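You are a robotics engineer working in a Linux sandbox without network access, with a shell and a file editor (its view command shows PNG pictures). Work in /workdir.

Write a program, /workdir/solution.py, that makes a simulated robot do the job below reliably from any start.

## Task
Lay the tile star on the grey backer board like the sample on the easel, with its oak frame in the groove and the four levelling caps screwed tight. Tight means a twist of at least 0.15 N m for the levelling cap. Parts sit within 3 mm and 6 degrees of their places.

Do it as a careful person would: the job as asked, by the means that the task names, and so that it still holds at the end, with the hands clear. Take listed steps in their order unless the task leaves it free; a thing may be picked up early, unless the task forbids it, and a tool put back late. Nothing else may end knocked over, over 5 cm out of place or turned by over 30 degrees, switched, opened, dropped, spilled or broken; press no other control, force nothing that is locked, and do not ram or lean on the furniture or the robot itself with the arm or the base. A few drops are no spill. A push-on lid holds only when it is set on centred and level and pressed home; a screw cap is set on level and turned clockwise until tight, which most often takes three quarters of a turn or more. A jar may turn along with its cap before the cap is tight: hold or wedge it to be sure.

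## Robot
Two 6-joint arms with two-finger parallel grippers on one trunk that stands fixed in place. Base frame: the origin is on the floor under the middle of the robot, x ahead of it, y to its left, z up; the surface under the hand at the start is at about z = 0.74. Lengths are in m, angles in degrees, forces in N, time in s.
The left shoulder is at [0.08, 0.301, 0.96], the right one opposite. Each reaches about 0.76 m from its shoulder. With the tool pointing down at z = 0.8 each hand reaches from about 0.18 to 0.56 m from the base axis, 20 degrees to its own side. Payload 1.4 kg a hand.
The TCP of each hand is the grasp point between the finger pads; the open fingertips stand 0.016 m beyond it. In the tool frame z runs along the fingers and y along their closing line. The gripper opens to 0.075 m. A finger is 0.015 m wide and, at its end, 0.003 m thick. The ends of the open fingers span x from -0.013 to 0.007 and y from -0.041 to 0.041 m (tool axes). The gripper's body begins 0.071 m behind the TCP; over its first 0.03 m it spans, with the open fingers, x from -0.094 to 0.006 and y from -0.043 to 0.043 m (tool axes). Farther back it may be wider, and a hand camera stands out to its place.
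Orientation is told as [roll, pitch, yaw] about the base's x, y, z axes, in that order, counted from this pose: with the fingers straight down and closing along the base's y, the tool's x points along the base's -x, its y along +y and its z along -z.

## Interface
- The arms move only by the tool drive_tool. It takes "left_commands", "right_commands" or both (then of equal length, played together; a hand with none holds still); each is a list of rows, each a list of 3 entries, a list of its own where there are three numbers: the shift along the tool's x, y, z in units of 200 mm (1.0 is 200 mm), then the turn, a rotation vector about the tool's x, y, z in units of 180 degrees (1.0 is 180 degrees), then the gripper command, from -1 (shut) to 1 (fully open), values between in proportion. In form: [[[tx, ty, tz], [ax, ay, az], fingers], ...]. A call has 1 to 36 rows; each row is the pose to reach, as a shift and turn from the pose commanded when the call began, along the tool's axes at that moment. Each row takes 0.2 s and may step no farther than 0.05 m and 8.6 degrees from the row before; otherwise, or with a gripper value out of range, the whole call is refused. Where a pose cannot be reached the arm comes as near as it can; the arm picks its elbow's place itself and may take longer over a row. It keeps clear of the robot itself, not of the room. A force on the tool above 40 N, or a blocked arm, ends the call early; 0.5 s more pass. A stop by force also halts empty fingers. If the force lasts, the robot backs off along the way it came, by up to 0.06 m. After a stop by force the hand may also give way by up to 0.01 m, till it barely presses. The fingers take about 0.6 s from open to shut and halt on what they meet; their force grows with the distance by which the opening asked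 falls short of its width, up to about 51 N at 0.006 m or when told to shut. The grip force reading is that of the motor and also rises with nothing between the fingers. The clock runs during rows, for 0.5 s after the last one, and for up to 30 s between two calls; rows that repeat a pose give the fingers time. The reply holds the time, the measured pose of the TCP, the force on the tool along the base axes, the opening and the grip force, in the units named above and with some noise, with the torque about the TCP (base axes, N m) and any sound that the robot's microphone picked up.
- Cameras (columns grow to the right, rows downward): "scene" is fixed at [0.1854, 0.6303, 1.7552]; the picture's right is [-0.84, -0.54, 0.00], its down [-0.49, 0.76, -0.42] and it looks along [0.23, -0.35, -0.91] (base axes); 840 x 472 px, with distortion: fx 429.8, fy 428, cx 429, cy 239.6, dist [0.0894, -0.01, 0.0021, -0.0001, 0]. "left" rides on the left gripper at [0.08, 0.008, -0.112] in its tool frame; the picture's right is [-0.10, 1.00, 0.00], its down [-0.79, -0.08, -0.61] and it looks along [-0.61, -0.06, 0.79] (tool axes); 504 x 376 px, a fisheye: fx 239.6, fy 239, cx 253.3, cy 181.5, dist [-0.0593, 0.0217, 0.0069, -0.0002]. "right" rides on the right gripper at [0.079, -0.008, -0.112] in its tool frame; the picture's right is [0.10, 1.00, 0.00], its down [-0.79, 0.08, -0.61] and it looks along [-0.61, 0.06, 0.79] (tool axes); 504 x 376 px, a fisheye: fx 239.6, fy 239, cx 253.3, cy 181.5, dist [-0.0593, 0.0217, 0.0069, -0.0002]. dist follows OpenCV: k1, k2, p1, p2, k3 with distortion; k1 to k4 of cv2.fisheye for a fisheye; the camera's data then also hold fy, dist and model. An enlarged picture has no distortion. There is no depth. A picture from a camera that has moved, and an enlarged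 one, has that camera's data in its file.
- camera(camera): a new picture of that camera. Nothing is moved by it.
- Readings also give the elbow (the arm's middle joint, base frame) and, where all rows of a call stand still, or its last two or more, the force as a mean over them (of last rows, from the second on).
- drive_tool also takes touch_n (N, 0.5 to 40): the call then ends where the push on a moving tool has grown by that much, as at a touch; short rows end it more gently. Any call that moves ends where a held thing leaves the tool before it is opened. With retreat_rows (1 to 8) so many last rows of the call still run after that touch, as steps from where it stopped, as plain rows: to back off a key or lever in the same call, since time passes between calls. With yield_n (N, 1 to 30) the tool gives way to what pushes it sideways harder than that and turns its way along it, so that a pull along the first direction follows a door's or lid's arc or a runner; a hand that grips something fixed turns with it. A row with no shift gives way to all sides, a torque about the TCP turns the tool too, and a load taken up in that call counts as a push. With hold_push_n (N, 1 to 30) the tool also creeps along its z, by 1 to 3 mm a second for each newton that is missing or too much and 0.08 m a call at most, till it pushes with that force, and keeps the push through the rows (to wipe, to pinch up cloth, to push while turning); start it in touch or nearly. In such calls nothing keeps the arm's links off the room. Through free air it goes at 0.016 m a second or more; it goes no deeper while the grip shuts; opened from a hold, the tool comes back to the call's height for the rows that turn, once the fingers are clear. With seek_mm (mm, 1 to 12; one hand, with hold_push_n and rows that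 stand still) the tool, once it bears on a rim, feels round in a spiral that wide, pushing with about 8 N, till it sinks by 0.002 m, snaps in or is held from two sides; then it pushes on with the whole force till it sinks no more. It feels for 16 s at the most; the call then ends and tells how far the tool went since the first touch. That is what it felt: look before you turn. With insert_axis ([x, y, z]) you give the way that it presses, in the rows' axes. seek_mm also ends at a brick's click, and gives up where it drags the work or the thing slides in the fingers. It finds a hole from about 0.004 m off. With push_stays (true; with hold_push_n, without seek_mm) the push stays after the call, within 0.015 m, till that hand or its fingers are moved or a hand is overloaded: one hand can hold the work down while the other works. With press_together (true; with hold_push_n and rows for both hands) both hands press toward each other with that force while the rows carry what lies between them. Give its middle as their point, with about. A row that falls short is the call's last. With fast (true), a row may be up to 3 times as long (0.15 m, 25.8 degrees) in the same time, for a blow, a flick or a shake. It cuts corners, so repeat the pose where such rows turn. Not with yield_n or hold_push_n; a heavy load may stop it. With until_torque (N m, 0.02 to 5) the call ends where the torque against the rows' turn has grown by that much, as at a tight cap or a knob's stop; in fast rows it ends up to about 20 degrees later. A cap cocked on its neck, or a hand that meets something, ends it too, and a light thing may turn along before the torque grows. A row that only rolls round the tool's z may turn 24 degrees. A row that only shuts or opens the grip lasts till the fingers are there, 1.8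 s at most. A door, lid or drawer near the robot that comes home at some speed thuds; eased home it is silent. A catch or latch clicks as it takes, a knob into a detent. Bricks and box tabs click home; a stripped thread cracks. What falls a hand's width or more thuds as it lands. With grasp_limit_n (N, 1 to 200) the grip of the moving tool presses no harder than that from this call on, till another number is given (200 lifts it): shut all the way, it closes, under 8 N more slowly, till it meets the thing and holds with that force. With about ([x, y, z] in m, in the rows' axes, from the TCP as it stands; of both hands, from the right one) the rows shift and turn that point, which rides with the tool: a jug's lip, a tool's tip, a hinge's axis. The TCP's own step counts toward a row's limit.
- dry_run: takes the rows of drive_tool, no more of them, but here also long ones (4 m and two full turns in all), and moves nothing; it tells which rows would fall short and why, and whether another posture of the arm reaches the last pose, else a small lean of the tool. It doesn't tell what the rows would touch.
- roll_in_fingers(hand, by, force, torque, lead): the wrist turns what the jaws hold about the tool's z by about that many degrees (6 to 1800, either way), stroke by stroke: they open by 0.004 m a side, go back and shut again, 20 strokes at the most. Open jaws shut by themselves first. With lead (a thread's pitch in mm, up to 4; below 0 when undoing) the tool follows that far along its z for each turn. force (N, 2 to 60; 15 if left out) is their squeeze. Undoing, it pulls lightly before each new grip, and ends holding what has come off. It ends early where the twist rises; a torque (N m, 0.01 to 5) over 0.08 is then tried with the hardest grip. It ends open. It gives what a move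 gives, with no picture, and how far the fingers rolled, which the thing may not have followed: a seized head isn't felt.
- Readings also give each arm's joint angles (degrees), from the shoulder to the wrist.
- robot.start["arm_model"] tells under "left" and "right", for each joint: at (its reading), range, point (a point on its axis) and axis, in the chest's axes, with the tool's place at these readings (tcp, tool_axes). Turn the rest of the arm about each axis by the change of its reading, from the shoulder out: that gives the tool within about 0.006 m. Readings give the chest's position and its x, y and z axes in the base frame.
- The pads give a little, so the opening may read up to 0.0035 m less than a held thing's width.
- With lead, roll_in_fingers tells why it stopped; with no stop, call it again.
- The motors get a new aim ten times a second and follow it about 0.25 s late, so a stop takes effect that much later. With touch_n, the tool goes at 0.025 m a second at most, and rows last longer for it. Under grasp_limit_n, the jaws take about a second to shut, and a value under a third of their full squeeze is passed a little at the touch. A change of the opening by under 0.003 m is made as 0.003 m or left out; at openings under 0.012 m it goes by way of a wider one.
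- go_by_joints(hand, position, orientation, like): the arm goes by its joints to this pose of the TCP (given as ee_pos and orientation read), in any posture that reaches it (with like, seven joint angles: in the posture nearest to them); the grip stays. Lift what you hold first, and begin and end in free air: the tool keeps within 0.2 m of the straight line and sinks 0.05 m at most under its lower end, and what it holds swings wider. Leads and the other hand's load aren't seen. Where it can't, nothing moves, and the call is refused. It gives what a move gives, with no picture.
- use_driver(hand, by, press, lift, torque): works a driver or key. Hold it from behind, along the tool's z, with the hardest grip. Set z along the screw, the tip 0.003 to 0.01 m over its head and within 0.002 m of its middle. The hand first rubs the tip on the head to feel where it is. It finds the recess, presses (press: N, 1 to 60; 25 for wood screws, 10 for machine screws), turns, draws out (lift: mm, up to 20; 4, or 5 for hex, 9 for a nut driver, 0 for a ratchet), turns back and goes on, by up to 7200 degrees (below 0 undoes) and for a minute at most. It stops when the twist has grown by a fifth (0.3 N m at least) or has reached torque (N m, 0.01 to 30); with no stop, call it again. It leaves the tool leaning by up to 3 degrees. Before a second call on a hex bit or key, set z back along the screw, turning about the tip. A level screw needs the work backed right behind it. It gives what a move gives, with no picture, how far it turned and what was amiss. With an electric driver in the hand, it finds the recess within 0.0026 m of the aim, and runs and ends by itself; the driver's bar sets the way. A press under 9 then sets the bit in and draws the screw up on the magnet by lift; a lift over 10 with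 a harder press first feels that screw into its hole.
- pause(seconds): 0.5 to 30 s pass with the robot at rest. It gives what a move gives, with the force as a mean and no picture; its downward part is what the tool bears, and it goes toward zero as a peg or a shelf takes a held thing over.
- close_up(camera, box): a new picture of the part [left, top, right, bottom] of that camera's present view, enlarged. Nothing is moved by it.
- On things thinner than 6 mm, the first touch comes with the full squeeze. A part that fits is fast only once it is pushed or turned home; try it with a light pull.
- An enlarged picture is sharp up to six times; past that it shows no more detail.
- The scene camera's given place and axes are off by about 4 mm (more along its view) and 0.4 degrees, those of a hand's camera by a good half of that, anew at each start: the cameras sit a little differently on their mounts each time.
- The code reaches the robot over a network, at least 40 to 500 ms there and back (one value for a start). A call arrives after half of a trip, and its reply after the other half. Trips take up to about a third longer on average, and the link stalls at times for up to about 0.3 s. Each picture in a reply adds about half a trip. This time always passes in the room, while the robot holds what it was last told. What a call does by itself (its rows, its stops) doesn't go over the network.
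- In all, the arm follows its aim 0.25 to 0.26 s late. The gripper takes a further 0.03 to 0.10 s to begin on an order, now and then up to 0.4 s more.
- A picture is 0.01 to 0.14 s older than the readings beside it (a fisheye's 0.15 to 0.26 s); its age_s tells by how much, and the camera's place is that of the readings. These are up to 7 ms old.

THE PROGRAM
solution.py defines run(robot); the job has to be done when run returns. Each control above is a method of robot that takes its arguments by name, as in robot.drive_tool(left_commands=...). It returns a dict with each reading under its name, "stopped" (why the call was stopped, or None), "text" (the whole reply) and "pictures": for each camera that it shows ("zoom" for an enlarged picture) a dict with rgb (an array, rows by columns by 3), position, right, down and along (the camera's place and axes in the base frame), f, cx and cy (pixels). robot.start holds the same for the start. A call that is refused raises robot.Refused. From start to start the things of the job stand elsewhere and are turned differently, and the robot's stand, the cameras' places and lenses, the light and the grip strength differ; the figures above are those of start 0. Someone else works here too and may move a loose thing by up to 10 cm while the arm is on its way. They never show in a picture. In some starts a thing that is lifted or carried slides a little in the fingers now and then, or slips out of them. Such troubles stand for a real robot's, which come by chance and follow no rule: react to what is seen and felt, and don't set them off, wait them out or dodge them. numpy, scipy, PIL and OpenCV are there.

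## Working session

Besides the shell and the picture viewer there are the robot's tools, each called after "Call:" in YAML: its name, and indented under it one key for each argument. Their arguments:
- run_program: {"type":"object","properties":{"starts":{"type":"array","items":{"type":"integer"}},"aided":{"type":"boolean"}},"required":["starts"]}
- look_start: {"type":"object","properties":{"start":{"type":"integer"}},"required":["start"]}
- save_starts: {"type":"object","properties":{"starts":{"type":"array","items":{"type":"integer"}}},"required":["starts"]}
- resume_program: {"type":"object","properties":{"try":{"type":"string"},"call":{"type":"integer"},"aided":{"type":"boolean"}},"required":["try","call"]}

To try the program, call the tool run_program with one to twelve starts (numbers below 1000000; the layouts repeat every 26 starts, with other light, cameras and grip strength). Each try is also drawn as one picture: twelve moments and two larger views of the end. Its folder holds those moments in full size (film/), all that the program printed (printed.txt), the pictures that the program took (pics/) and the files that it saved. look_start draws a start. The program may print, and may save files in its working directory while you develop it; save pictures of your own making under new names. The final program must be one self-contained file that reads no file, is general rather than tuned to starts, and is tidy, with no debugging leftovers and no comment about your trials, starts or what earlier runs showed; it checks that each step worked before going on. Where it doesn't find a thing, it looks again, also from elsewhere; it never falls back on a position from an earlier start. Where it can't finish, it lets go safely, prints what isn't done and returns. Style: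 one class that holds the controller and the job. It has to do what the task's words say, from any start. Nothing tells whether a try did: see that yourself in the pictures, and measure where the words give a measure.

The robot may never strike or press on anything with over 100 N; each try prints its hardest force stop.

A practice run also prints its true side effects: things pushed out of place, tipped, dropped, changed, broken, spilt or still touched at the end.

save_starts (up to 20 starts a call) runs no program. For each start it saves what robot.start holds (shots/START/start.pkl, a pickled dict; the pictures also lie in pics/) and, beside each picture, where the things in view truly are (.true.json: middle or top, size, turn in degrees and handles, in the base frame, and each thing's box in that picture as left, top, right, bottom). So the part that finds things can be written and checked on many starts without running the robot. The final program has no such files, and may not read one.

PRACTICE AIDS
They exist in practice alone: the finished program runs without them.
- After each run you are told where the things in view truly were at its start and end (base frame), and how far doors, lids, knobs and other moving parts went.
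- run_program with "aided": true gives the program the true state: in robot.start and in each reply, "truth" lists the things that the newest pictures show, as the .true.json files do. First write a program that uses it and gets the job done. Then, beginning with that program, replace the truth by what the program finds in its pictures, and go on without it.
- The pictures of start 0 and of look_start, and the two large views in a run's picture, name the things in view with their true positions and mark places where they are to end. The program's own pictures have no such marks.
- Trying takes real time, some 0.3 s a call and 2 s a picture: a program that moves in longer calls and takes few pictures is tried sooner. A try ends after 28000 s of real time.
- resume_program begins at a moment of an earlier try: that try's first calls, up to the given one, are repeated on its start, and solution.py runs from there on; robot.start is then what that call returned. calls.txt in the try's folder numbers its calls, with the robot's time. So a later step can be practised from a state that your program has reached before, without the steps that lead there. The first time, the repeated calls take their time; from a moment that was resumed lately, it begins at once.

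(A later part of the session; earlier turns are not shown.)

```bash
cd /workdir && awk '$1>=236 && $1<=330' runs/050_start21/say.txt | cut -c1-200; awk '$1>=600 && $1<=660' runs/050_start21/say.txt | cut -c1-200; cat sv.py; ls runs/050_start7/film
```

```text
236 board 0.83 0.42 [-0.1  0.7 -0.5 -0.1  0.   0.1]
236 END s3:0.82/1.0/1,0,0
238 seen 0.86 1.0 [ 1.8  0.4  0.   0.   0.  -0.1]
240 down [ 0.1 -0.4 -0.5]
242 SEAT strip 2 right 42 5 0.5
244 held 0.9 0.9 [-1.8 -0.2  0.   0.4 -0.4  0.2]
244 board 0.76 0.38 [-1.6  0.3 -1.3 -0.  -0.1 -0.1]
247 miss [-7.9 -0.1 18.  -0.8  2.2 -0.2]
249 held 0.45 0.77 [-2.1 -0.  -0.3  0.4 -7.6  0.1]
249 board 0.87 0.31 [-0.7 -0.7 -1.6  0.1 -0.  -0.4]
252 miss [-11.9  -1.2  16.3  -0.1   3.6   0.7]
254 held 0.33 0.87 [  0.9  -0.    0.1  -0.  -11.6   0.1]
254 board 0.9 0.19 [-1.4 -0.3 -1.8 -0.1 -0.1 -0.4]
254 !! Setback: the part has slid too far in the fingers
259 seen 0.81 1.0 [-0.7  0.3  3.   0.   0.  -0. ]
261 seen 0.81 1.0 [ 0.4  0.2  1.8  0.   0.  -0. ]
263 down [ 0.4 -0.5  1.2]
265 SEAT strip 2 right 36 5 0.5
267 held 0.87 0.87 [-1.2 -0.2  0.1  0.4 -0.3  0.1]
267 board 0.84 0.39 [-0.4 -0.9 -1.1 -0.4 -0.1 -0.2]
270 miss [-7.4 -2.8 13.6 -1.1  1.1 -0.5]
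272 held 0.43 0.43 [ -0.2  -0.4  -5.2   0.4 -10.    0.5]
272 board 0.82 0.37 [-0.5 -1.1 -1.1 -0.3 -0.1 -0.3]
275 miss [-8.2  6.8 14.7  1.1  2.6  0.1]
277 held 0.45 0.81 [ -1.9  -0.3  -0.3   0.2 -10.3   0.2]
277 board 0.8 0.36 [-0.7 -0.8 -1.4 -0.  -0.  -0.3]
277 !! Setback: the part has slid too far in the fingers
282 seen 0.74 1.0 [-0.5 -0.4  1.5  0.   0.  -0.6]
284 seen 0.82 1.0 [-0.3  0.7  2.1  0.   0.   0.4]
286 down [ 0.2 -0.   1.2]
288 SEAT strip 2 right 36 5 0.5
290 held 0.84 0.84 [-0.6  0.   0.1 -0.1 -0.1  0.2]
290 board 0.82 0.36 [-1.4  0.8 -1.  -0.4 -0.3 -0. ]
293 miss [-8.1 -0.7 14.2 -0.2  2.2  0.3]
295 held 0.37 0.37 [-0.3 -1.1  0.1 -0.4  0.4  1. ]
295 !! Setback: the part sits awry in the fingers
300 seen 0.78 1.0 [-3.4 -0.1  2.3  0.   0.   0.6]
302 seen 0.82 1.0 [-0.4 -0.   2.7  0.   0.  -0.1]
304 down [-0.4 -0.7 -1.8]
306 SEAT strip 2 right 36 5 0.5
308 held 0.86 0.86 [-0.1 -0.  -0.   0.1 -0.1  0.2]
308 board 0.84 0.37 [-0.4 -0.8 -1.1 -0.2 -0.1 -0.2]
311 miss [-9.4  6.5 20.   0.4  2.4 -0.8]
313 held 0.52 0.77 [-0.7 -0.1  0.   0.5 -5.2  0.1]
313 board 0.82 0.36 [-0.6 -1.1 -1.2 -0.4 -0.1 -0.2]
316 miss [-9.8 -1.  15.6 -0.4  2.9  0.3]
318 held 0.37 0.82 [  0.4   0.5   0.    0.  -10.4  -0.3]
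318 board 0.81 0.32 [-1.1 -0.2 -1.7  0.2  0.1 -0.2]
321 miss [-11.1  -0.3  16.3  -0.3   3.5   0.4]
322 !! Setback: the part does not go home
327 seen 0.34 1.0 [ 6.2 -7.8 -5.   0.   0.   0.1]
328 !! Setback: a part is not where it was
600 seen 0.94 1.0 [ 0.9 -0.8 -0.9  0.   0.  -0.4]
602 down [-0.5  0.4 -1.1]
604 SEAT green 1 left 10 0 1.3
606 held 0.95 0.95 [ 0.1  0.4  0.   0.2  0.5 -0.2]
606 board 0.64 0.33 [-0.4 -0.6  1.1 -0.4 -0.1 -0.1]
608 miss [-0.3  2.  -0.3  0.7  0.2  0.1]
611 board 0.64 0.43 [-1.  -1.2  1.3 -0.4  0.1 -0.2]
611 END g1:0.94/1.0/0,3,0
614 seen 0.88 1.0 [ 0.4 -0.7  1.   0.   0.  -0. ]
616 down [-0.4 -0.5 -0.2]
618 SEAT strip 2 right 20 5 0.7
620 held 0.85 0.85 [ 0.9  0.2  0.  -0.2  0.2  0.2]
620 board 0.9 0.38 [-0.4 -0.4 -0.2  0.2  0.1 -0. ]
623 miss [-7.1 -0.6 13.4 -0.2  1.8  0.4]
625 held 0.51 0.7 [-0.2 -0.2 -0.  -0.3 -9.3  0.5]
625 board 0.89 0.38 [-0.5 -0.6 -0.7  0.2  0.1 -0.1]
628 miss [-4.7 -1.7 14.8 -0.8  1.4 -0.4]
630 held 0.33 0.75 [-0.6 -0.2 -0.1  0.7 -8.2 -0. ]
630 board 0.84 0.37 [-0.7 -0.5 -0.6 -0.   0.1 -0. ]
630 !! Setback: the part has slid too far in the fingers
635 seen 0.87 1.0 [-0.4 -1.2  0.5  0.   0.  -0.1]
637 seen 0.87 1.0 [ 0.3 -0.2  1.3  0.   0.   0.1]
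639 down [-0.6 -1.2 -0.7]
641 SEAT strip 2 right 20 5 0.7
643 held 0.89 0.89 [ 0.7  0.2  0.  -0.4  0.   0.3]
643 board 0.89 0.38 [-0.4 -0.4 -0.6  0.1  0.  -0. ]
646 miss [-5.9 -0.5 14.3 -0.2  1.5  0.3]
648 held 0.5 0.77 [-0.2 -0.1  0.1 -0.3 -9.1  0.5]
648 board 0.87 0.42 [-0.3 -0.3 -0.3  0.2  0.1 -0. ]
651 miss [-5.8 -2.2 13.3 -0.3  1.2  0.3]
653 held 0.31 0.74 [-1.2 -0.2 -0.2  0.5 -9.1 -0.2]
653 board 0.86 0.37 [-0.4 -0.4 -0.6  0.1  0.  -0.1]
653 !! Setback: the part has slid too far in the fingers
658 seen 0.87 1.0 [-0.3 -1.1  0.5  0.   0.  -0.1]
660 seen 0.88 1.0 [-0.  -0.6  1.2  0.   0.   0. ]
# sv.py run call... : pictures of looks at these calls, with the model overlaid
from dev.off import *
run=sys.argv[1];get,idx=snaps(run);ims=[]
for c in sys.argv[2:]:
    k=min(range(len(idx)),key=lambda k:abs(idx[k][0]-int(c)));J,v=get(k);items=[]
    h=J.arms[v.hand].held
    if h: items.append((EDGES[h.part.kind],J.true_tool(v.hand)@h.pose,''))
    if os.environ.get('M'):
        items+=[(EDGES['board'],J.board,'')]+[(EDGES[p.kind],p.pose,'') for p in J.parts if not(h and p is h.part)]
    im=draw(J,v,items,mask=False);cv2.putText(im,f'{v.call} {v.fn}',(5,25),0,.8,(0,255,0),2);ims.append(im)
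grid(ims,cols=int(os.environ.get('C',3)),w=int(os.environ.get('W',400)))
00_0s.png
01_55s.png
02_98s.png
03_171s.png
04_286s.png
05_499s.png
06_694s.png
07_1009s.png
08_1185s.png
09_1462s.png
10_1707s.png
11_2096s.png
```

```bash
cd /workdir && python3 -c "
import cv2,glob
im=cv2.imread('runs/050_start7/film.png');print(im.shape)
h=im.shape[0];cv2.imwrite('v/a.png',cv2.resize(im[int(h*.55):],None,fx=.7,fy=.7,interpolation=cv2.INTER_AREA))"
```

```text
(1000, 1280, 3)
```

View /workdir/v/a.png

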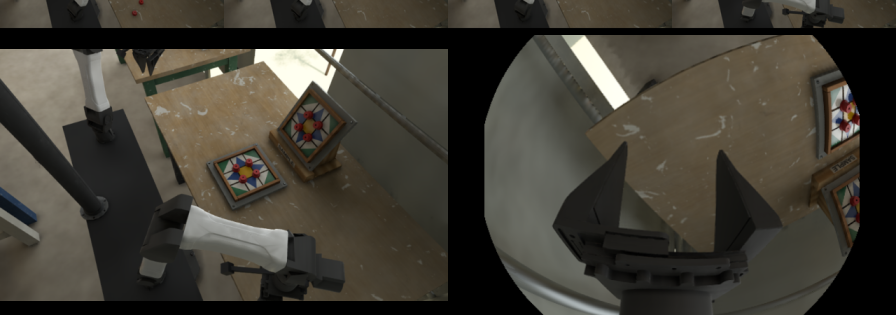

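```bash
cd /workdir && awk '$1>=205 && $1<=237' runs/050_start21/say.txt | cut -c1-200; for r in runs/050_*; do echo $r; grep -A6 "SEAT strip" $r/say.txt | grep -E "SEAT strip|miss" | cut -d' ' -f2- | head -12 | tr -s ' ' | tr '\n' ' '; echo; done; grep -n "def is_laid" -B1 -A50 src/c_see.py
```

```text
207 seen 0.62 1.0 [-2.9 -0.3 -3.4  0.   0.  -0. ]
209 down [ 0.2 -0.4 -0.3]
211 SEAT strip 0 left 47 8 1.4
213 held 0.63 0.63 [ 1.2  0.6  0.5  0.2 -0.8 -0.5]
213 board 0.76 0.27 [-0.7 -3.2 -1.1 -0.3  0.6  0.2]
216 miss [-0.4 -3.1 -0.6 -0.7  0.1  0.1]
220 board 0.78 0.26 [-0.2 -3.1 -1.3 -0.5  0.7  0.3]
220 END s0:0.72/0.9/3,1,0
223 seen 0.75 1.0 [1.4 0.3 0.3 0.  0.  0.2]
225 down [0.5 0.2 0.3]
227 SEAT strip 3 right 0 5 2.0
229 held 0.71 0.71 [ 0.4 -0.2  0.   0.   0.1  0.2]
229 board 0.82 0.4 [-0.1  0.7 -0.4 -0.   0.   0. ]
232 miss [ 2.3 -2.3  0.8 -0.8 -0.7 -0.1]
236 board 0.83 0.42 [-0.1  0.7 -0.5 -0.1  0.   0.1]
236 END s3:0.82/1.0/1,0,0
runs/050_start11
SEAT strip 0 right 47 19 4.6 miss [ 1.2 1. -1.4 0.2 0.1 0.1] SEAT strip 3 right 28 5 2.0 miss [ 1.5 -1.6 1.5 -0.1 -0.4 -0.1] SEAT strip 2 left 28 5 2.2 miss [ 2.4 -3.1 -0.1 -0.2 -0.3 -0.4] SEAT strip 1 left 50 5 1.8 miss [-1.1 -0.5 0.3 0.4 0.4 0.2] 
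runs/050_start20
SEAT strip 0 left 28 8 1.3 miss [ 1.7 -3.6 -1. -0.3 0. 0.3] SEAT strip 3 right 10 5 2.0 miss [ 0.1 -2. 0.4 -0.4 -0.5 -0.2] SEAT strip 2 right 20 5 0.7 miss [ 0.7 -1.3 -0.4 -0.4 -0.1 -0.1] SEAT strip 1 left 36 5 1.9 miss [-1.3 -1.8 -1.3 0.2 0.2 0.2] 
runs/050_start21
SEAT strip 0 left 47 8 1.4 miss [-0.4 -3.1 -0.6 -0.7 0.1 0.1] SEAT strip 3 right 0 5 2.0 miss [ 2.3 -2.3 0.8 -0.8 -0.7 -0.1] SEAT strip 2 right 42 5 0.5 miss [-7.9 -0.1 18. -0.8 2.2 -0.2] miss [-11.9 -1.2 16.3 -0.1 3.6 0.7] SEAT strip 2 right 36 5 0.5 miss [-7.4 -2.8 13.6 -1.1 1.1 -0.5] miss [-8.2 6.8 14.7 1.1 2.6 0.1] SEAT strip 2 right 36 5 0.5 miss [-8.1 -0.7 14.2 -0.2 2.2 0.3] 
runs/050_start23
SEAT strip 0 left 47 8 1.2 miss [-0.8 -9.3 0.1 -2.1 0.2 0. ] miss [-0.4 -9.4 1.1 -1.8 -0.1 0.1] SEAT strip 3 right 10 5 2.0 miss [ 0.3 -1.7 1.3 -0.6 -0.3 -0.2] SEAT strip 2 right 20 5 0.7 miss [ 0.3 -1.9 0.5 -0.8 0.2 -0.4] SEAT strip 1 left 20 5 1.9 miss [-0.2 0.2 -1.3 0.3 -0. 0. ] 
runs/050_start24
SEAT strip 0 left 47 8 1.9 miss [ 2.5 -2.2 -0.6 0.2 -0.3 0.2] SEAT strip 3 right 20 5 2.0 miss [ 0.8 -2.5 0.4 -0.6 -0.3 -0.1] SEAT strip 2 left 10 5 2.0 miss [ 0.1 -3.2 0.1 -0.7 0. -0.2] SEAT strip 1 right 42 5 2.0 miss [ 1.2 -5.1 0.7 -0.3 -0.3 1.1] 
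runs/050_start25
SEAT strip 0 left 36 8 1.3 miss [-0.6 -2.9 -1. -0.2 0.3 0.1] SEAT strip 3 right 10 5 2.0 miss [ 0.1 -1.8 -0.3 -0.5 -0.3 -0.3] SEAT strip 2 right 28 5 0.6 miss [-0.7 -2.9 -1.2 -0.7 0.1 -0.3] SEAT strip 1 left 10 5 2.3 miss [-0.8 -2.7 0.7 -0.1 0.2 0.4] 
runs/050_start7
SEAT strip 0 right 0 19 4.0 miss [ 0.5 1.5 0.5 0.2 0. -0. ] SEAT strip 0 right 36 19 3.8 miss [ 0.4 1.6 -0.9 0.8 0.2 -0.1] SEAT strip 3 left 47 5 2.5 miss [-0.7 -3.7 -0.4 -0.8 0.3 -0.3] SEAT strip 2 right 36 5 0.5 miss [-2.7 -3.5 -1.2 -0.5 0. 0.3] SEAT strip 1 left 20 5 1.9 miss [-1.5 -1.9 -0.6 -0.1 0.1 0.2] 
587-
588:    def is_laid(self, views, slot):
589-        """Whether the views show a part in a slot, as far as they show that slot.
590-
591-        A tile's glaze mirrors the strips beside it, so its edges there do not count.
592-        It takes several views to tell that a part lies tilted, like a strip with its head on the end of the groove.
593-        """
594-        kind, edges, blocks = slot.kind, EDGES[slot.kind], self.obstacles(slot.part)
595-        due = self.board @ slot.frame @ shift(z=THREAD * (kind == "cap"))
596-        if kind in TILES:
597-            strips = [part_block("strip", each.part.pose) for each in self.slots if each.kind == "strip" and each.part]
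598-            edges = edges[gaps(apply(due, edges[:, 0]), strips) > 2.5 * MM]
599-        spread = np.r_[0.1 * DEG, 0.1 * DEG, 2 * DEG, LEEWAY[kind] * [0.3, 0.3, 0.03]]
600-        level = self.fit_jointly(views, edges, due, spread, blocks, (4 * MM, 2 * MM))
601-        self.lies_in(slot, level.pose); self.notes.append(f"{kind[0]}{slot.quarter}:{level.score:.2f}/{level.share:.1f}/" + ",".join(f"{x:.0f}" for x in self.last))
602-        if level.share < (0.3 if len(views) > 1 else 0.5):
603-            return True
604-        self.notes[-1] += "!"
605-        if level.score < LAID_FIT[kind] or not self.lies_in(slot, level.pose):
606-            return False
607-        if kind not in TILES and not self.colour_fits(views, kind, level.pose, blocks):
608-            return False
609-        if len(views) == 1:
610-            self.notes[-1] = self.notes[-1][:-1]
611-            return True
612-        spread = np.r_[np.array([1, 2, 3]) * DEG, np.array([4, 4, 3]) * MM]
613-        tilted = self.fit_jointly(views, edges, due, spread, blocks, (4 * MM, 3 * MM, 2.5 * MM))
614-        rise = apply(inverse(due) @ tilted.pose, FOOTPRINT[kind])[:, 2].max()
615-        self.notes[-1] = self.notes[-1][:-1] + f"/{tilted.score:.2f},{rise / MM:.0f}" + "!" * bool(not (tilted.score < level.score + 0.025 or rise < LEEWAY[kind][2]))
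616-        return tilted.score < level.score + 0.025 or rise < LEEWAY[kind][2]
617-
618-    def lay(self, part, slot):
619-        """Count a part as laid in a slot."""
620-        slot.part, slot.turned, part.placed, self.inspected = part, 0.0, True, False
621-        part.pose = self.board @ slot.frame @ shift(z=THREAD * (part.kind == "cap"))
622-
623-    def fit_board(self, view):
624-        """The board's pose as this view shows it. Once they are framed, the tiles count as part of it."""
625-        edges = [EDGES["board"]]
626-        if all(self.filled("strip", quarter) for quarter in range(4)):
627-            edges += [moved_edges(slot.frame, EDGES[slot.kind][::2])
628-                      for slot in self.slots if slot.part and slot.kind in TILES]
629-        found = self.seek(view, np.concatenate(edges), self.board, [0.25 * DEG] * 3 + [2 * MM] * 3,
630-                          self.sight_blocks(view.hand), 0.75)
631-        self.robot.say('board', round(found.score, 2), round(found.share, 2), tw(inverse(self.board) @ found.pose))
632-        return found.pose if found.score > 0.6 and found.share > 0.15 else self.board
```

```bash
cd /workdir && M=1 W=450 OMP_NUM_THREADS=1 python3 sv.py 050_start21 220 229 236 244 249 361
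```

```text
(no output)
```

View /workdir/v/a.png

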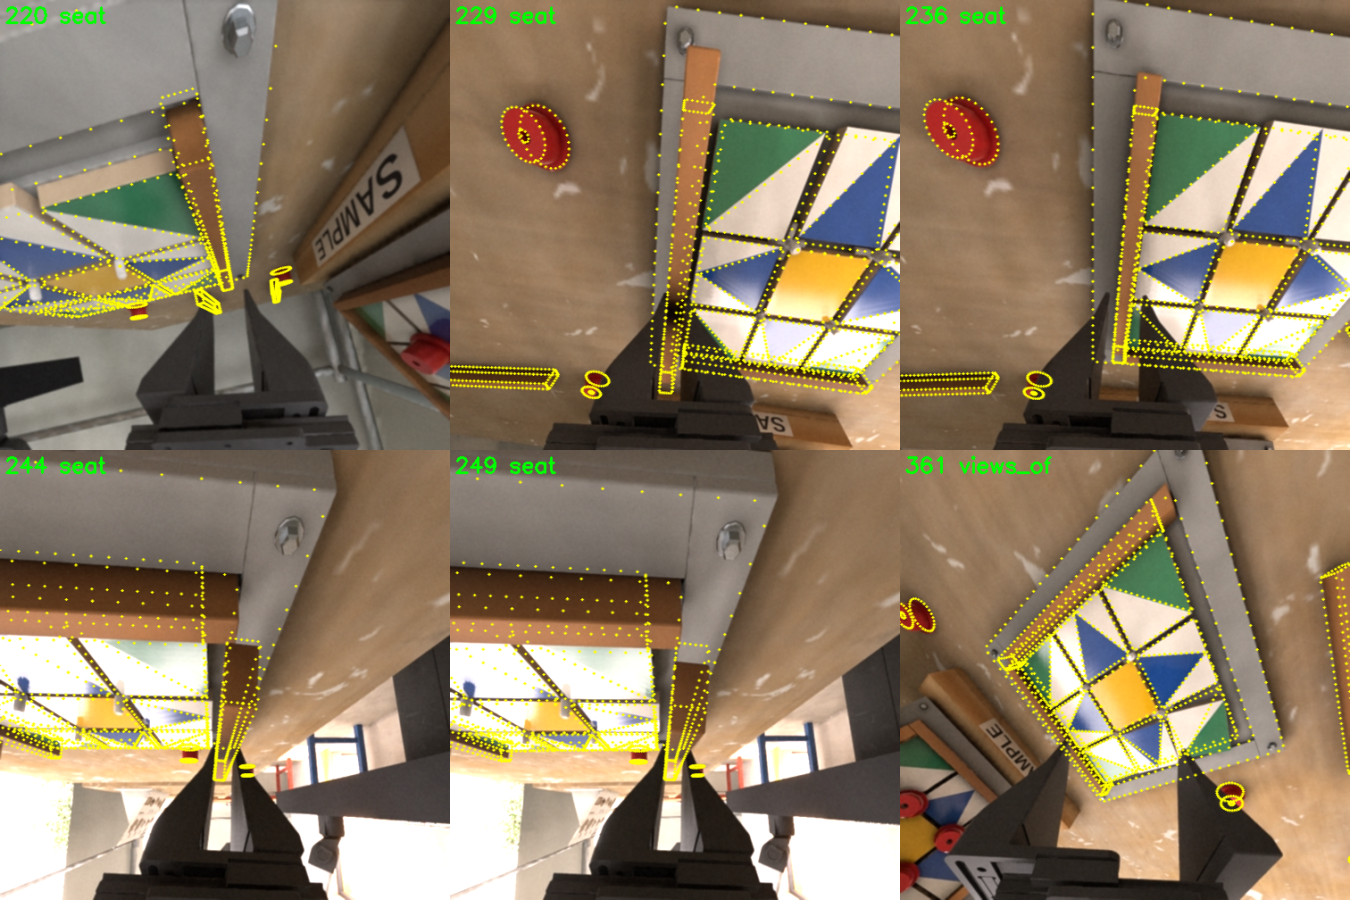

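```bash
cd /workdir && grep -n "    def " src/c_see.py | tr '\n' ' ' | sed 's/  */ /g'; echo; sed -n 1,200p src/c_see.py
```

```text
5: def tool_reading(reply, hand): 10: def camera_reading(picture): 14: def joint_errors(self, hand, q, play): 21: def true_chain(self, hand, q, play): 26: def true_tool(self, hand): 30: def true_mount(self, hand): 34: def camera_of(self, view): 37: def add_sighting(self, view, found, part=None): 46: def calibrate(self, rounds=3): 85: def look(self, hand, box=WIDE_VIEW, margin=11): 101: def note_joints(self, hand, q): 108: def project(view, points): 112: def in_sight(self, view, points, blocks=()): 119: def fit(self, view, edges, guess, spread, blocks=(), reach=4 * MM, others=()): 157: def edge_offsets(self, view, edges, frame, reach): 167: def refine(self, view, edges, guess, spread, blocks=(), reaches=(4 * MM, 1.5 * MM), others=()): 174: def fit_jointly(self, views, edges, guess, spread, blocks, reaches): 182: def edge_peaks(view, pixels, along, across, reach): 194: def plan_view(self, view, plane, half, cell=2 * MM, blocks=()): 206: def table_view(self, view, height, blocks): 212: def peaks(scores, apart, floor, count): 223: def match(self, plan, valid, layers, probes, floor, count): 240: def match_squares(self, plan, edges, floor, count, blur=1.0): 252: def spot_board(self, view): 263: def fit_fingers(self, view): 279: def redness(rgb): 283: def spot_easel(self, view): 299: def easel_blocks(self): 308: def board_block(self): 312: def read_tile(plan, guess): 331: def blobs(self, plan, marked, count): 336: def match_tiles(self, plan, count): 342: def match_strips(self, plans, count): 355: def spot_parts(self, view): 378: def stray_guesses(self, view, kind): 382: def raised(place, height): 385: def tilts(*angles): 406: def spot_stray(self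, views, kind): 411: def possible(frame, depth): 415: def best(fits, depth, count): 427: def same_place(kind, frame, other): 432: def turned_like(kind, frame, other): 437: def loose(self, kind=None): 440: def enlist(self, kind, frame): 444: def list_part(self, found): 446: def apart(part): 455: def survey_view(self, view): 472: def sight_blocks(self, hand, *ignored): 478: def seek(self, view, edges, guess, spread, blocks, enough): 487: def refit(self, view, part, guess=None): 499: def pattern_differs(self, view, kind, frame): 507: def missing(self): 511: def take_stock(self, views): 529: def widen_extent(self): 535: def forget(self, part): 538: def fit_held(self, view): 569: def lies_in(self, slot, frame): 577: def colour_fits(self, views, kind, frame, blocks): 588: def is_laid(self, views, slot): 618: def lay(self, part, slot): 623: def fit_board(self, view): 

    # ---- Readings and calibration ----

    @staticmethod
    def tool_reading(reply, hand):
        turn = Rotation.from_euler("xyz", reply[hand + "_orientation"], degrees=True).as_matrix()
        return pose(turn @ DOWN, reply[hand + "_ee_pos"])

    @staticmethod
    def camera_reading(picture):
        axes = np.array([picture["right"], picture["down"], picture["along"]]).T
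        return pose(Rotation.from_matrix(axes).as_matrix(), picture["position"])

    def joint_errors(self, hand, q, play):
        """How far the joints truly lie from their readings q."""
        error = self.arms[hand].error
        result = error[OFFSET] + error[SAG] * gravity_torques(*arm_chain(hand, q))
        result[0] -= error[PLAY] * play
        return result

    def true_chain(self, hand, q, play):
        points, axes, tool = arm_chain(hand, q + self.joint_errors(hand, q, play))
        base = self.arms[hand].error[BASE]
        return points + base, axes, shift(*base) @ tool

    def true_tool(self, hand):
        arm = self.arms[hand]
        return self.true_chain(hand, arm.q, arm.play)[2]

    def true_mount(self, hand):
        arm = self.arms[hand]
        return from_twist(arm.error[MOUNT]) @ arm.mount

    def camera_of(self, view):
        return view.correction @ self.true_chain(view.hand, view.q, view.play)[2] @ self.true_mount(view.hand)

    def add_sighting(self, view, found, part=None):
        """Keep a fit of the board, or of a part on the table, for calibration."""
        information = found.information + np.diag(np.r_[[3.0] * 3, [0.05] * 3] ** -2)
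        noise = np.linalg.inv(information) + np.diag(np.r_[[0.08 * DEG] * 3, [0.4 * MM] * 3] ** 2)
        self.sightings.append(SimpleNamespace(
            hand=view.hand, q=view.q, play=view.play, part=part, seen=inverse(self.camera_of(view)) @ found.pose,
            whiten=np.linalg.cholesky(np.linalg.inv(noise * (4 if part else 1))).T,
            load=gravity_torques(*arm_chain(view.hand, view.q)), quality=found.score**4 * found.share))

    def calibrate(self, rounds=3):
        """Fit both arms' errors, the board's pose and the parts' places to all sightings."""
        arms = list(self.arms.values())
        count = len(ERROR_USUAL)
        first = 2 * count
        for _ in range(rounds):
            firmness = np.r_[np.concatenate([arm.spread for arm in arms]),
                             np.tile([0.05, 0.05, 0.03], 1 + len(self.parts))] ** -2
            normal, pull = np.diag(firmness), np.zeros(len(firmness))
            pull[:first] = np.concatenate([arm.error - arm.usual for arm in arms])
            pull *= firmness
            for sighting in self.sightings:
                points, axes, tool = self.true_chain(sighting.hand, sighting.q, sighting.play)
                seen = tool @ self.true_mount(sighting.hand) @ sighting.seen
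                axes, points = np.r_[axes, tool[:3, :3].T], np.r_[points, [tool[:3, 3]] * 3]
                turns = np.c_[axes, np.cross(axes, seen[:3, 3] - points)]
                slides = np.c_[np.zeros((3, 3)), tool[:3, :3].T]
                effect = np.r_[turns, slides, turns[:6] * sighting.load[:, None], -sighting.play * turns[:1],
                               np.eye(6)[3:], -np.eye(6)[[3, 4, 2]]]
                effect = sighting.whiten @ np.c_[effect[:, :3] @ seen[:3, :3], effect[:, 3:] @ seen[:3, :3]].T
                due = sighting.part.pose if sighting.part else self.board
                miss = sighting.whiten @ to_twist(inverse(due) @ seen)
                sighting.miss = np.sqrt(np.mean(miss**2))
                weight = 1 / (1 + (sighting.miss / 2) ** 2)
                number = sighting.part.number + 1 if sighting.part else 0
                unknowns = np.r_[count * list(SIDE).index(sighting.hand) + np.arange(count),
                                 first + 3 * number + np.arange(3)]
                normal[np.ix_(unknowns, unknowns)] += weight * effect.T @ effect
                pull[unknowns] += weight * effect.T @ miss
            step = -np.linalg.solve(normal, pull)
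            for k, arm in enumerate(arms):
                arm.error += step[k * count:(k + 1) * count]
            moves = step[first:].reshape(-1, 3)
            self.board = flat(self.board[:2, 3] + moves[0, :2], TABLE + BED_HEIGHT, yaw_of(self.board) + moves[0, 2])
            for part, move in zip(self.parts, moves[1:]):
                part.pose = flat(part.pose[:2, 3] + move[:2], TABLE, yaw_of(part.pose) + move[2])

    # ---- Pictures ----

    def look(self, hand, box=WIDE_VIEW, margin=11):
        """Take an undistorted picture with a hand's camera, and mask the gripper in it."""
        picture = self.robot.close_up(camera=hand, box=box)["pictures"]["zoom"]
        arm = self.arms[hand]
        self.note_joints(hand, arm_joints(hand, self.camera_reading(picture) @ inverse(arm.mount))[0])
        rgb = cv2.GaussianBlur(picture["rgb"].astype(np.float32), (0, 0), 0.7)
        view = SimpleNamespace(hand=hand, rgb=rgb * (100 / max(np.median(rgb[:len(rgb) * 2 // 3]), 30)),
                               f=picture["f"], centre=np.array([picture["cx"], picture["cy"]]),
                               q=arm.q, play=arm.play, correction=np.eye(4), free=np.ones(rgb.shape[:2], np.uint8))
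        body = np.array(list(product((-0.094, 0.008), (-0.046, 0.046), (-0.06, -0.08))))
        for hull in [*finger_hulls(arm.opening), body]:
            corners = self.project(view, apply(inverse(self.true_mount(hand)), hull))
            cv2.fillConvexPoly(view.free, cv2.convexHull(np.clip(corners, -9000, 9000).astype(np.int32)), 0)
        view.free = cv2.erode(view.free, np.ones((margin, margin), np.uint8), borderValue=0)
        return view

    def note_joints(self, hand, q):
        """Take in new joint readings, and follow the play in the base joint."""
        arm = self.arms[hand]
        arm.play = float(np.clip(arm.play + (q[0] - arm.q[0]) / max(arm.error[PLAY], 0.02 * DEG), -1, 1))
        arm.q = q

    @staticmethod
    def project(view, points):
        """Pixels of points given in the camera's frame."""
        return points[..., :2] / np.maximum(points[..., 2:], 0.004) * view.f + view.centre

    def in_sight(self, view, points, blocks=()):
        """Which points of the room show in a view."""
        camera = self.camera_of(view)
        local = apply(inverse(camera), points)
        column, row = np.clip(self.project(view, local), 0, np.array(view.free.shape[::-1]) - 1).astype(int).T
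        return (view.free[row, column] > 0) & (local[:, 2] > 0.03) & ~hidden(points, camera[:3, 3], blocks)

    def fit(self, view, edges, guess, spread, blocks=(), reach=4 * MM, others=()):
        """Lay a thing's edges on those of a picture, and of any others, starting from a guess of its pose.

        The spread says how far each turn and shift may be off, and reach how far to seek each edge.
        The score is near 1 where all edges in sight were found, and the share tells how many are in sight.
        """
        sights, count = [], 0
        for each in (view, *others):
            eye = apply(inverse(guess), self.camera_of(each)[:3, 3]) - edges[:, 0]
            facing = np.einsum("nfk,nk->nf", edges[:, 2:], unit(eye)).max(1) > 0.1
            shown = facing & self.in_sight(each, apply(guess, edges[:, 0]), blocks)
            count += facing.sum()
            if shown.sum() >= 10:
                sights.append((each, edges[shown]))
                scale = each.f / np.median(np.linalg.norm(eye[shown], axis=1))
        result = SimpleNamespace(pose=guess, score=0.0, share=sum(len(shown) for _, shown in sights) / max(count, 1),
                                 information=np.zeros((6, 6)))
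        if not sights:
            return result
        firmness = np.diag(np.asarray(spread, float) ** -2)
        twist = np.zeros(6)
        width = max(reach * scale / 2, 1.0)
        for width in (width, max(width / 2, 1.0), max(width / 5, 0.8)):
            readings = [self.edge_offsets(*sight, guess @ from_twist(twist), 2.5 * width + 1) for sight in sights]
            effect, offsets, strength = map(np.concatenate, zip(*readings))
            step = np.zeros(6)
            for blur in np.geomspace(width, max(width / 2.5, 0.6), 8):
                belief = strength**2 * np.exp(-0.5 * ((offsets - (effect @ step)[:, None]) / blur) ** 2)
                total = belief.sum(1) + 1e-9
                weight = total / (total + 0.08) / (0.6 + 0.5 * blur) ** 2
                information = effect.T * weight @ effect
                due = (belief * offsets).sum(1) / total
                step = np.linalg.solve(information + firmness, effect.T @ (weight * due) - firmness @ twist)
            twist = to_twist(from_twist(twist) @ from_twist(step))
        result.pose, result.information = guess @ from_twist(twist), information
        result.score = (strength * np.exp(-0.5 * (offsets - (effect @ step)[:, None]) ** 2)).max(1).mean()
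        return result

    def edge_offsets(self, view, edges, frame, reach):
        """For each edge point: how a twist of its frame moves it across its edge, and the picture's edges near it."""
        points, frame = edges[:, 0], inverse(self.camera_of(view)) @ frame
        local = apply(frame, points)
        pixels = self.project(view, local)
        along = unit(self.project(view, apply(frame, points + edges[:, 1] * MM)) - pixels)
        across = along[:, ::-1] * [1, -1]
        slope = np.c_[across, -(across * local[:, :2]).sum(1) / local[:, 2]] * view.f / local[:, 2:] @ frame[:3, :3]
        return np.c_[np.cross(points, slope), slope], *self.edge_peaks(view, pixels, along, across, reach)

    def refine(self, view, edges, guess, spread, blocks=(), reaches=(4 * MM, 1.5 * MM), others=()):
        """Fit again and again, seeking the edges ever nearer."""
        for reach in reaches:
            found = self.fit(view, edges, guess, spread, blocks, reach, others)
            guess = found.pose
        return found

    def fit_jointly(self, views, edges, guess, spread, blocks, reaches):
        """Fit a part to several views at once. For the score, each view may be a little off."""
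        found = self.refine(views[0], edges, guess, spread, blocks, reaches, views[1:])
        fits = [self.fit(view, edges, found.pose, [0.3 * DEG] * 3 + [1 * MM] * 3, blocks, 2 * MM) for view in views]
        found.score = np.average([fit.score for fit in fits], weights=[fit.share + 1e-6 for fit in fits])
        return found

    @staticmethod
    def edge_peaks(view, pixels, along, across, reach):
        """The places and strengths (0 to 1) of the picture's edges on short lines across the given pixels."""
        steps = np.arange(-np.ceil(reach) - 1, np.ceil(reach) + 1.1, 0.5)
        lines = pixels[:, None] + across[:, None] * steps[:, None]
        colours = sum(cv2.remap(view.rgb, (lines + along[:, None] * k).astype(np.float32), None, cv2.INTER_LINEAR,
                                borderMode=cv2.BORDER_REPLICATE) for k in range(-3, 4)) / 7
        change = np.linalg.norm(colours[:, 2:] - colours[:, :-2], axis=2)
        before, here, after = change[:, :-2], change[:, 1:-1], change[:, 2:]
        peak = (here > before) & (here >= after)
        offsets = steps[2:-2] + 0.25 * (after - before) / np.maximum(2 * here - before - after, 1e-6) * peak
        return offsets, peak * here**2 / (here**2 + 5.0**2)

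    def plan_view(self, view, plane, half, cell=2 * MM, blocks=()):
        """The picture as if taken square on a plane: its colours, where they hold, and each cell's place."""
        steps, camera = np.arange(-half, half, cell), self.camera_of(view)
        places = apply(plane, np.dstack([*np.meshgrid(steps, steps), np.zeros((len(steps),) * 2)]))
        local = apply(inverse(camera), places)
        pixels = self.project(view, local).astype(np.float32)
        valid = (cv2.remap(view.free, pixels, None, cv2.INTER_NEAREST) > 0) & (local[..., 2] > 0.03)
```

```bash
cd /workdir && sed -n 325,587p src/c_see.py
```

```text
                red, green, blue = tinted.mean(0) - white.mean(0)
                hue = blue - green if kind == "blue" else green - blue
                clear = -red / (tinted[:, 0].std() + white[:, 0].std() + 0.03)
                readings.append((clear if hue > 0 and green > red else 0.0, kind, frame))
        return max(readings, key=lambda reading: reading[0], default=(0.0, None, None))

    def blobs(self, plan, marked, count):
        """The middles of the largest patches of marked cells."""
        density = cv2.GaussianBlur((marked & plan.valid).astype(np.float32), (0, 0), 4)
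        return [plan.places[cell] for cell in self.peaks(density, 10, 0.3, count)]

    def match_tiles(self, plan, count):
        """The kinds and poses of the tiles whose tops seem to lie in a plan."""
        squares = self.match_squares(plan, outline(rectangle(28, 28, 0), 8 * MM), 0.25, count)
        readings = [self.read_tile(plan, square) for square in squares]
        return [(kind, frame @ shift(z=-SIZE[kind][2])) for clear, kind, frame in readings if clear > 1.0]

    def match_strips(self, plans, count):
        """The likely poses of bars that are oak in all the plans, on the first one's level."""
        valid = np.all([plan.valid for plan in plans], 0)
        warmth = np.array([np.log((plan.rgb[..., 0] + 4) / (plan.rgb[..., 1] + 4)) for plan in plans])
        oak = np.clip((warmth.min(0) - np.median(warmth[0][plans[0].valid]) - 0.05) / 0.08, 0, 1)
        oak *= np.min([self.redness(plan.rgb) for plan in plans], 0) < 0.15
        oak = cv2.GaussianBlur(oak.astype(np.float32), (0, 0), 1.2)
        probes = [(yaw, [(0, rz(yaw)[:, 0] * along * MM) for along in range(-90, 91, 9)]
                   + [(1, rz(yaw) @ point * MM) for point in product((-102, 102), (-1, 1), (0,))]
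                   + [(1, rz(yaw) @ point * MM) for point in product((-60, 0, 60), (-14, 14), (0,))])
                  for yaw in np.arange(0, 180, 3) * DEG]
        return self.match(plans[0], valid, [oak, 1 - oak], probes, 0.62, count)

    def spot_parts(self, view):
        """All parts that a view shows standing on the table."""
        fixed = self.easel_blocks() + [self.board_block()]
        low, middle, top = (self.table_view(view, height * MM, fixed) for height in (3, 10, 21))
        if low.valid.sum() < 200:
            return []
        red = (np.minimum(self.redness(low.rgb), self.redness(top.rgb)) > 0.15) & top.valid
        guesses = self.match_tiles(middle, 12) + [("cap", shift(*place)) for place in self.blobs(low, red, 5)]
        guesses += [("strip", guess) for guess in self.match_strips([low, top], 6)]
        guesses = [(kind, flat(guess[:2, 3], TABLE, yaw_of(guess))) for kind, guess in guesses]
        parts = []
        for kind, guess in guesses:
            others = [part_block(*other) for other in guesses if not self.same_place(kind, guess, other[1])]
            found = self.fit(view, EDGES[kind], guess, [1 * DEG, 1 * DEG, 4 * DEG, 5 * MM, 5 * MM, 2 * MM],
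                             fixed + others)
            if found.score > GOOD_FIT[kind] and found.share > 0.55:
                distance = np.linalg.norm((self.camera_of(view) - guess)[:3, 3])
                found.kind, found.quality = kind, found.score**2 * found.share / distance
                parts.append(found)
        parts.sort(key=lambda part: -part.quality)
        return [part for k, part in enumerate(parts)
                if not any(self.same_place(other.kind, other.pose, part.pose) for other in parts[:k])]

    def stray_guesses(self, view, kind):
        """Poses from which to fit a part that may lie on anything, and tilted or on its side."""
        plan, eye = self.table_view(view, 0.02, self.easel_blocks()), self.camera_of(view)[:3, 3]

        def raised(place, height):
            return eye + (place - eye) * (TABLE + height * MM - eye[2]) / (place[2] - eye[2])

        def tilts(*angles):
            return [np.eye(3)] + [rz(yaw * DEG) @ ry(angle * DEG) @ rz(-yaw * DEG)
                                  for angle, yaw in product(angles, range(0, 360, 45))]

        if plan.valid.sum() < 200:
            return []
        if kind in TILES:
            cool = plan.rgb[..., 1:].max(2) - plan.rgb[..., 0] > 0.06 * (plan.rgb.sum(2) + 30)
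            planes = [pose(turn, raised(place, height)) for place in self.blobs(plan, cool, 12)
                      for height, turn in [(10, np.eye(3)), *product([27], tilts(16, 32))]]
            return [guess for plane in planes for seen, guess in self.match_tiles(self.plan_view(view, plane, 0.07), 1)
                    if seen == kind]
        if kind == "cap":
            middles = [pose(turn, raised(place, height)) for place in self.blobs(plan, self.redness(plan.rgb) > 0.15, 6)
                       for height, turn in product((12, 26, 40), [rx(np.pi), *tilts(18, 36, 103)])]
        else:
            middles = [pose(bar[:3, :3] @ ry(pitch * DEG) @ rx(roll * DEG), raised(bar[:3, 3], height))
                       for bar in self.match_strips([plan], 8)
                       for (height, pitch), roll in product([(9, 0), *product((20, 34), (-7, 0, 7))], (0, 90))]
        return [middle @ shift(z=-SIZE[kind][2] / 2) for middle in middles]

    def spot_stray(self, views, kind):
        """The best fit of a part that is not on the list, however it lies, or None."""
        blocks = self.obstacles()
        solids = blocks + [part_block(part.kind, part.pose) for part in self.parts]

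        def possible(frame, depth):
            lowest = apply(frame, PART_POINTS[kind])[:, 2].min() - TABLE
            return -depth < lowest < 0.05 and gaps(middle_of(kind, frame)[None], solids)[0] > 8 * MM - depth

        def best(fits, depth, count):
            fits = [found for found in fits if found.share > 0.45 and possible(found.pose, depth)]
            return sorted(fits, key=lambda found: -found.score * min(found.share, 0.8) ** 0.3)[:count]

        spread = [6 * DEG] * 3 + [6 * MM] * 3
        rough = [self.fit(views[0], EDGES[kind], guess, spread, blocks, 9 * MM, views[1:])
                 for view in views for guess in self.stray_guesses(view, kind) if possible(guess, 12 * MM)]
        fits = [self.fit_jointly(views, EDGES[kind], found.pose, spread, blocks, (6 * MM, 3 * MM, 2.5 * MM))
                for found in best(rough, 9 * MM, 20)]
        return next((found for found in best(fits, 6 * MM, 1) if found.score > LAID_FIT[kind]), None)

    @staticmethod
    def same_place(kind, frame, other):
        """Whether another pose lies within a part's footprint."""
        return np.all(np.abs((inverse(frame) @ other)[:2, 3]) < SIZE[kind][:2] / 2 + 4 * MM)

    @staticmethod
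    def turned_like(kind, frame, other):
        """Of the poses in which a part looks the same, the one that is turned most like another."""
        turn = (yaw_of(other) - yaw_of(frame) + np.pi) % (2 * np.pi) - np.pi
        return {"cap": turn, "strip": np.pi * (abs(turn) > np.pi / 2)}.get(kind, 0.0)

    def loose(self, kind=None):
        return [part for part in self.parts if not part.placed and kind in (None, part.kind)]

    def enlist(self, kind, frame):
        self.parts.append(SimpleNamespace(kind=kind, pose=frame, number=len(self.parts), placed=False, cleared=0))
        return self.parts[-1]

    def list_part(self, found):
        """The entry in the list for a part that was seen on the table. It is made where the part is new."""
        def apart(part):
            offset = (inverse(part.pose) @ found.pose)[:2, 3]
            return np.linalg.norm(offset * [0.4 if part.kind == "strip" else 1, 1])

        part = min(self.loose(found.kind), key=apart, default=None)
        if part is None or apart(part) > 0.028:
            part = self.enlist(found.kind, flat(found.pose[:2, 3], TABLE, yaw_of(found.pose)))
        return part

    def survey_view(self, view):
        """Enter what a view shows of the table into the list of parts and into the calibration."""
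        board = self.fit(view, EDGES["board"], self.board, [1 * DEG] * 3 + [5 * MM] * 3, reach=6 * MM)
        if board.score > 0.75 and board.share > 0.5:
            self.add_sighting(view, board)
        for found in self.spot_parts(view):
            if np.abs((inverse(self.board) @ found.pose)[:2, 3]).max() < 0.125:
                continue
            part = self.list_part(found)
            turn = pose(rz(self.turned_like(part.kind, found.pose, part.pose)))
            spread = np.kron(np.eye(2), turn[:3, :3])
            found.pose, found.information = found.pose @ turn, spread.T @ found.information @ spread
            if part.kind == "cap":
                found.information[2], found.information[:, 2] = 0, 0
            self.add_sighting(view, found, part)
        self.calibrate()

    def sight_blocks(self, hand, *ignored):
        """What may hide an edge from a hand's camera."""
        held = self.arms[hand].held
        blocks = self.obstacles(held and held.part, *ignored)
        return blocks + [part_block(held.part.kind, self.true_tool(hand) @ held.pose)] if held else blocks

    def seek(self, view, edges, guess, spread, blocks, enough):
        """Fit a thing, also where it stands, or the camera does, up to a centimetre from where it is thought."""
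        found = self.refine(view, edges, guess, spread, blocks)
        if found.score < enough:
            fits = [self.refine(view, edges, shift(*np.array(offset) * MM) @ guess, spread, blocks)
                    for offset in product((-5, 0, 5), (-5, 0, 5), (-3, 3))]
            found = max([found, *fits], key=lambda fit: fit.score * min(fit.share / (found.share + 1e-9), 1))
        return self.refine(view, edges, found.pose, spread, blocks, (1.5 * MM,))

    def refit(self, view, part, guess=None):
        """Fit a part that is about where it is listed. One that stands on the table or is laid stays level."""
        level = part.placed or part.pose[2, 3] == TABLE
        tilt, rise = (0.3 * DEG, 0.7 * MM) if level else (2 * DEG, 2 * MM)
        found = self.seek(view, EDGES[part.kind], part.pose if guess is None else guess,
                          [tilt, tilt, 3 * DEG, 4 * MM, 4 * MM, rise], self.sight_blocks(view.hand, part),
                          GOOD_FIT[part.kind] + 0.1)
        if level:
            found.pose = flat(found.pose[:2, 3], found.pose[2, 3], yaw_of(found.pose))
        found.good = found.score > GOOD_FIT[part.kind]
        return found

    def pattern_differs(self, view, kind, frame):
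        """Whether a view clearly shows a tile of another kind or turn than this one."""
        if kind not in TILES:
            return False
        top = frame @ shift(z=SIZE[kind][2])
        clear, seen_kind, seen = self.read_tile(self.plan_view(view, top, 0.035, 1 * MM), top)
        return clear > 1.5 and (seen_kind != kind or (inverse(top) @ seen)[0, 0] < 0.5)

    def missing(self):
        """The kinds of which a part is not on the list."""
        return [kind for kind in SLOT if sum(part.kind.endswith(kind) for part in self.parts) < 4]

    def take_stock(self, views):
        """Strike from the list the loose parts that the views show to be gone, and add those that are missing."""
        for part in self.loose():
            fits = [self.refit(view, part) for view in views
                    if np.linalg.norm((self.camera_of(view) - part.pose)[:3, 3]) < 0.4]
            if any(found.share > 0.6 for found in fits) and not any(found.good and found.share > 0.4 for found in fits):
                self.forget(part)
        for kind in self.missing() * 2:
            found = kind in self.missing() and self.spot_stray(views, kind)
            if found:
                self.robot.say('FOUND', round(found.score, 2), round(found.share, 2), settled(kind, found.pose)[0], tw(settled(kind, found.pose)[1]))
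                homes = [slot for slot in self.slots if slot.kind == kind and not slot.part and slot.doubted < 2
                         and self.lies_in(slot, found.pose) and self.is_laid(views, slot)]
                part = self.enlist(*settled(kind, found.pose))
                if homes:
                    self.lay(part, homes[0])
        self.widen_extent()

    def widen_extent(self):
        """The tabletop is known to reach as far as things have stood on it."""
        points = [apply(inverse(self.board) @ part.pose, PART_POINTS[part.kind])[:, :2] for part in self.parts]
        points = np.concatenate([self.extent] + [each + rim for each in points for rim in (-8 * MM, 8 * MM)])
        self.extent = np.array([points.min(0), points.max(0)])

    def forget(self, part):
        self.parts = [other for other in self.parts if other is not part]

    def fit_held(self, view):
        """Measure how the held part sits in the fingers: as it was taken, unless it has clearly slid.

        A picture says little about how deep a strip sits, so that is only tried in steps.
        """
        held = self.arms[view.hand].held
        kind, tool = held.part.kind, self.true_tool(view.hand)
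        pads = shift(*apply(inverse(held.taken), [0, 0, 0.01]))
        edges, taken = moved_edges(inverse(pads), EDGES[kind]), tool @ held.taken @ pads
        closing = np.abs(held.taken[1, :3])
        firm = np.r_[[1 * DEG] * 3, (1.5 - 0.5 * closing) * MM]
        loose = np.r_[(1 + 4 * closing) * DEG, (4 - 3 * closing) * MM]
        if kind == "cap":
            firm[5] = 0.6 * MM
        if kind == "strip":
            firm, loose[5] = np.array([0.5 * DEG, 0.3 * DEG, 0.5 * DEG, 2 * MM, 1 * MM, 0.2 * MM]), 0.05 * MM
        found = stayed = self.fit(view, edges, taken, firm, reach=2.5 * MM)
        for drop, swing in product((0, 5 * MM), (0, 8 * DEG, -8 * DEG)):
            guess = shift(z=-drop) @ tool @ turned(ry(swing), np.array([0, 0, 0.01])) @ held.taken @ pads
            slid = self.refine(view, edges, guess, loose)
            slid.score -= 0.1 + 10 * drop
            little = np.linalg.norm(to_twist(inverse(taken) @ slid.pose)[:3]) < 13 * DEG
            if little and slid.score > found.score and slid.share > (0.92 if kind == "strip" else 0.7) * stayed.share:
                found = slid
        self.robot.say('held', round(stayed.score, 2), round(found.score, 2), tw(inverse(taken) @ found.pose))
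        good = found.score > GOOD_FIT[kind] - (0.1 if found is stayed else 0.2)
        if good:
            held.pose = inverse(tool) @ found.pose @ inverse(pads)
            held.taken = held.taken if found is stayed else held.pose
        return good

    def lies_in(self, slot, frame):
        """Whether a part at this pose lies in a slot, or so nearly that the frame's strips will square it."""
        off = inverse(self.board @ slot.frame) @ frame
        off = off @ pose(rz(self.turned_like(slot.kind, off, np.eye(4))))
        corners = FOOTPRINT[slot.kind]
        self.last = np.abs(apply(off, corners) - corners).max(0) / MM
        return np.all(np.abs(apply(off, corners) - corners) < LEEWAY[slot.kind])

    def colour_fits(self, views, kind, frame, blocks):
        """Whether the views show the colour of a strip or cap at a pose, as far as they show that place."""
        points = apply(frame, np.linspace(SIZE[kind] * [-0.45, 0, 0.6], SIZE[kind] * [0.45, 0, 0.6], 30))
        colours = []
        for view in views:
            shown = points[self.in_sight(view, points, blocks)]
            column, row = self.project(view, apply(inverse(self.camera_of(view)), shown)).astype(int).T
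            colours += list(view.rgb[row, column])
        red, green, _ = np.reshape(colours, (-1, 3)).T + 4
        return len(red) < 5 or np.median(red / green) > WARMTH[kind]
```

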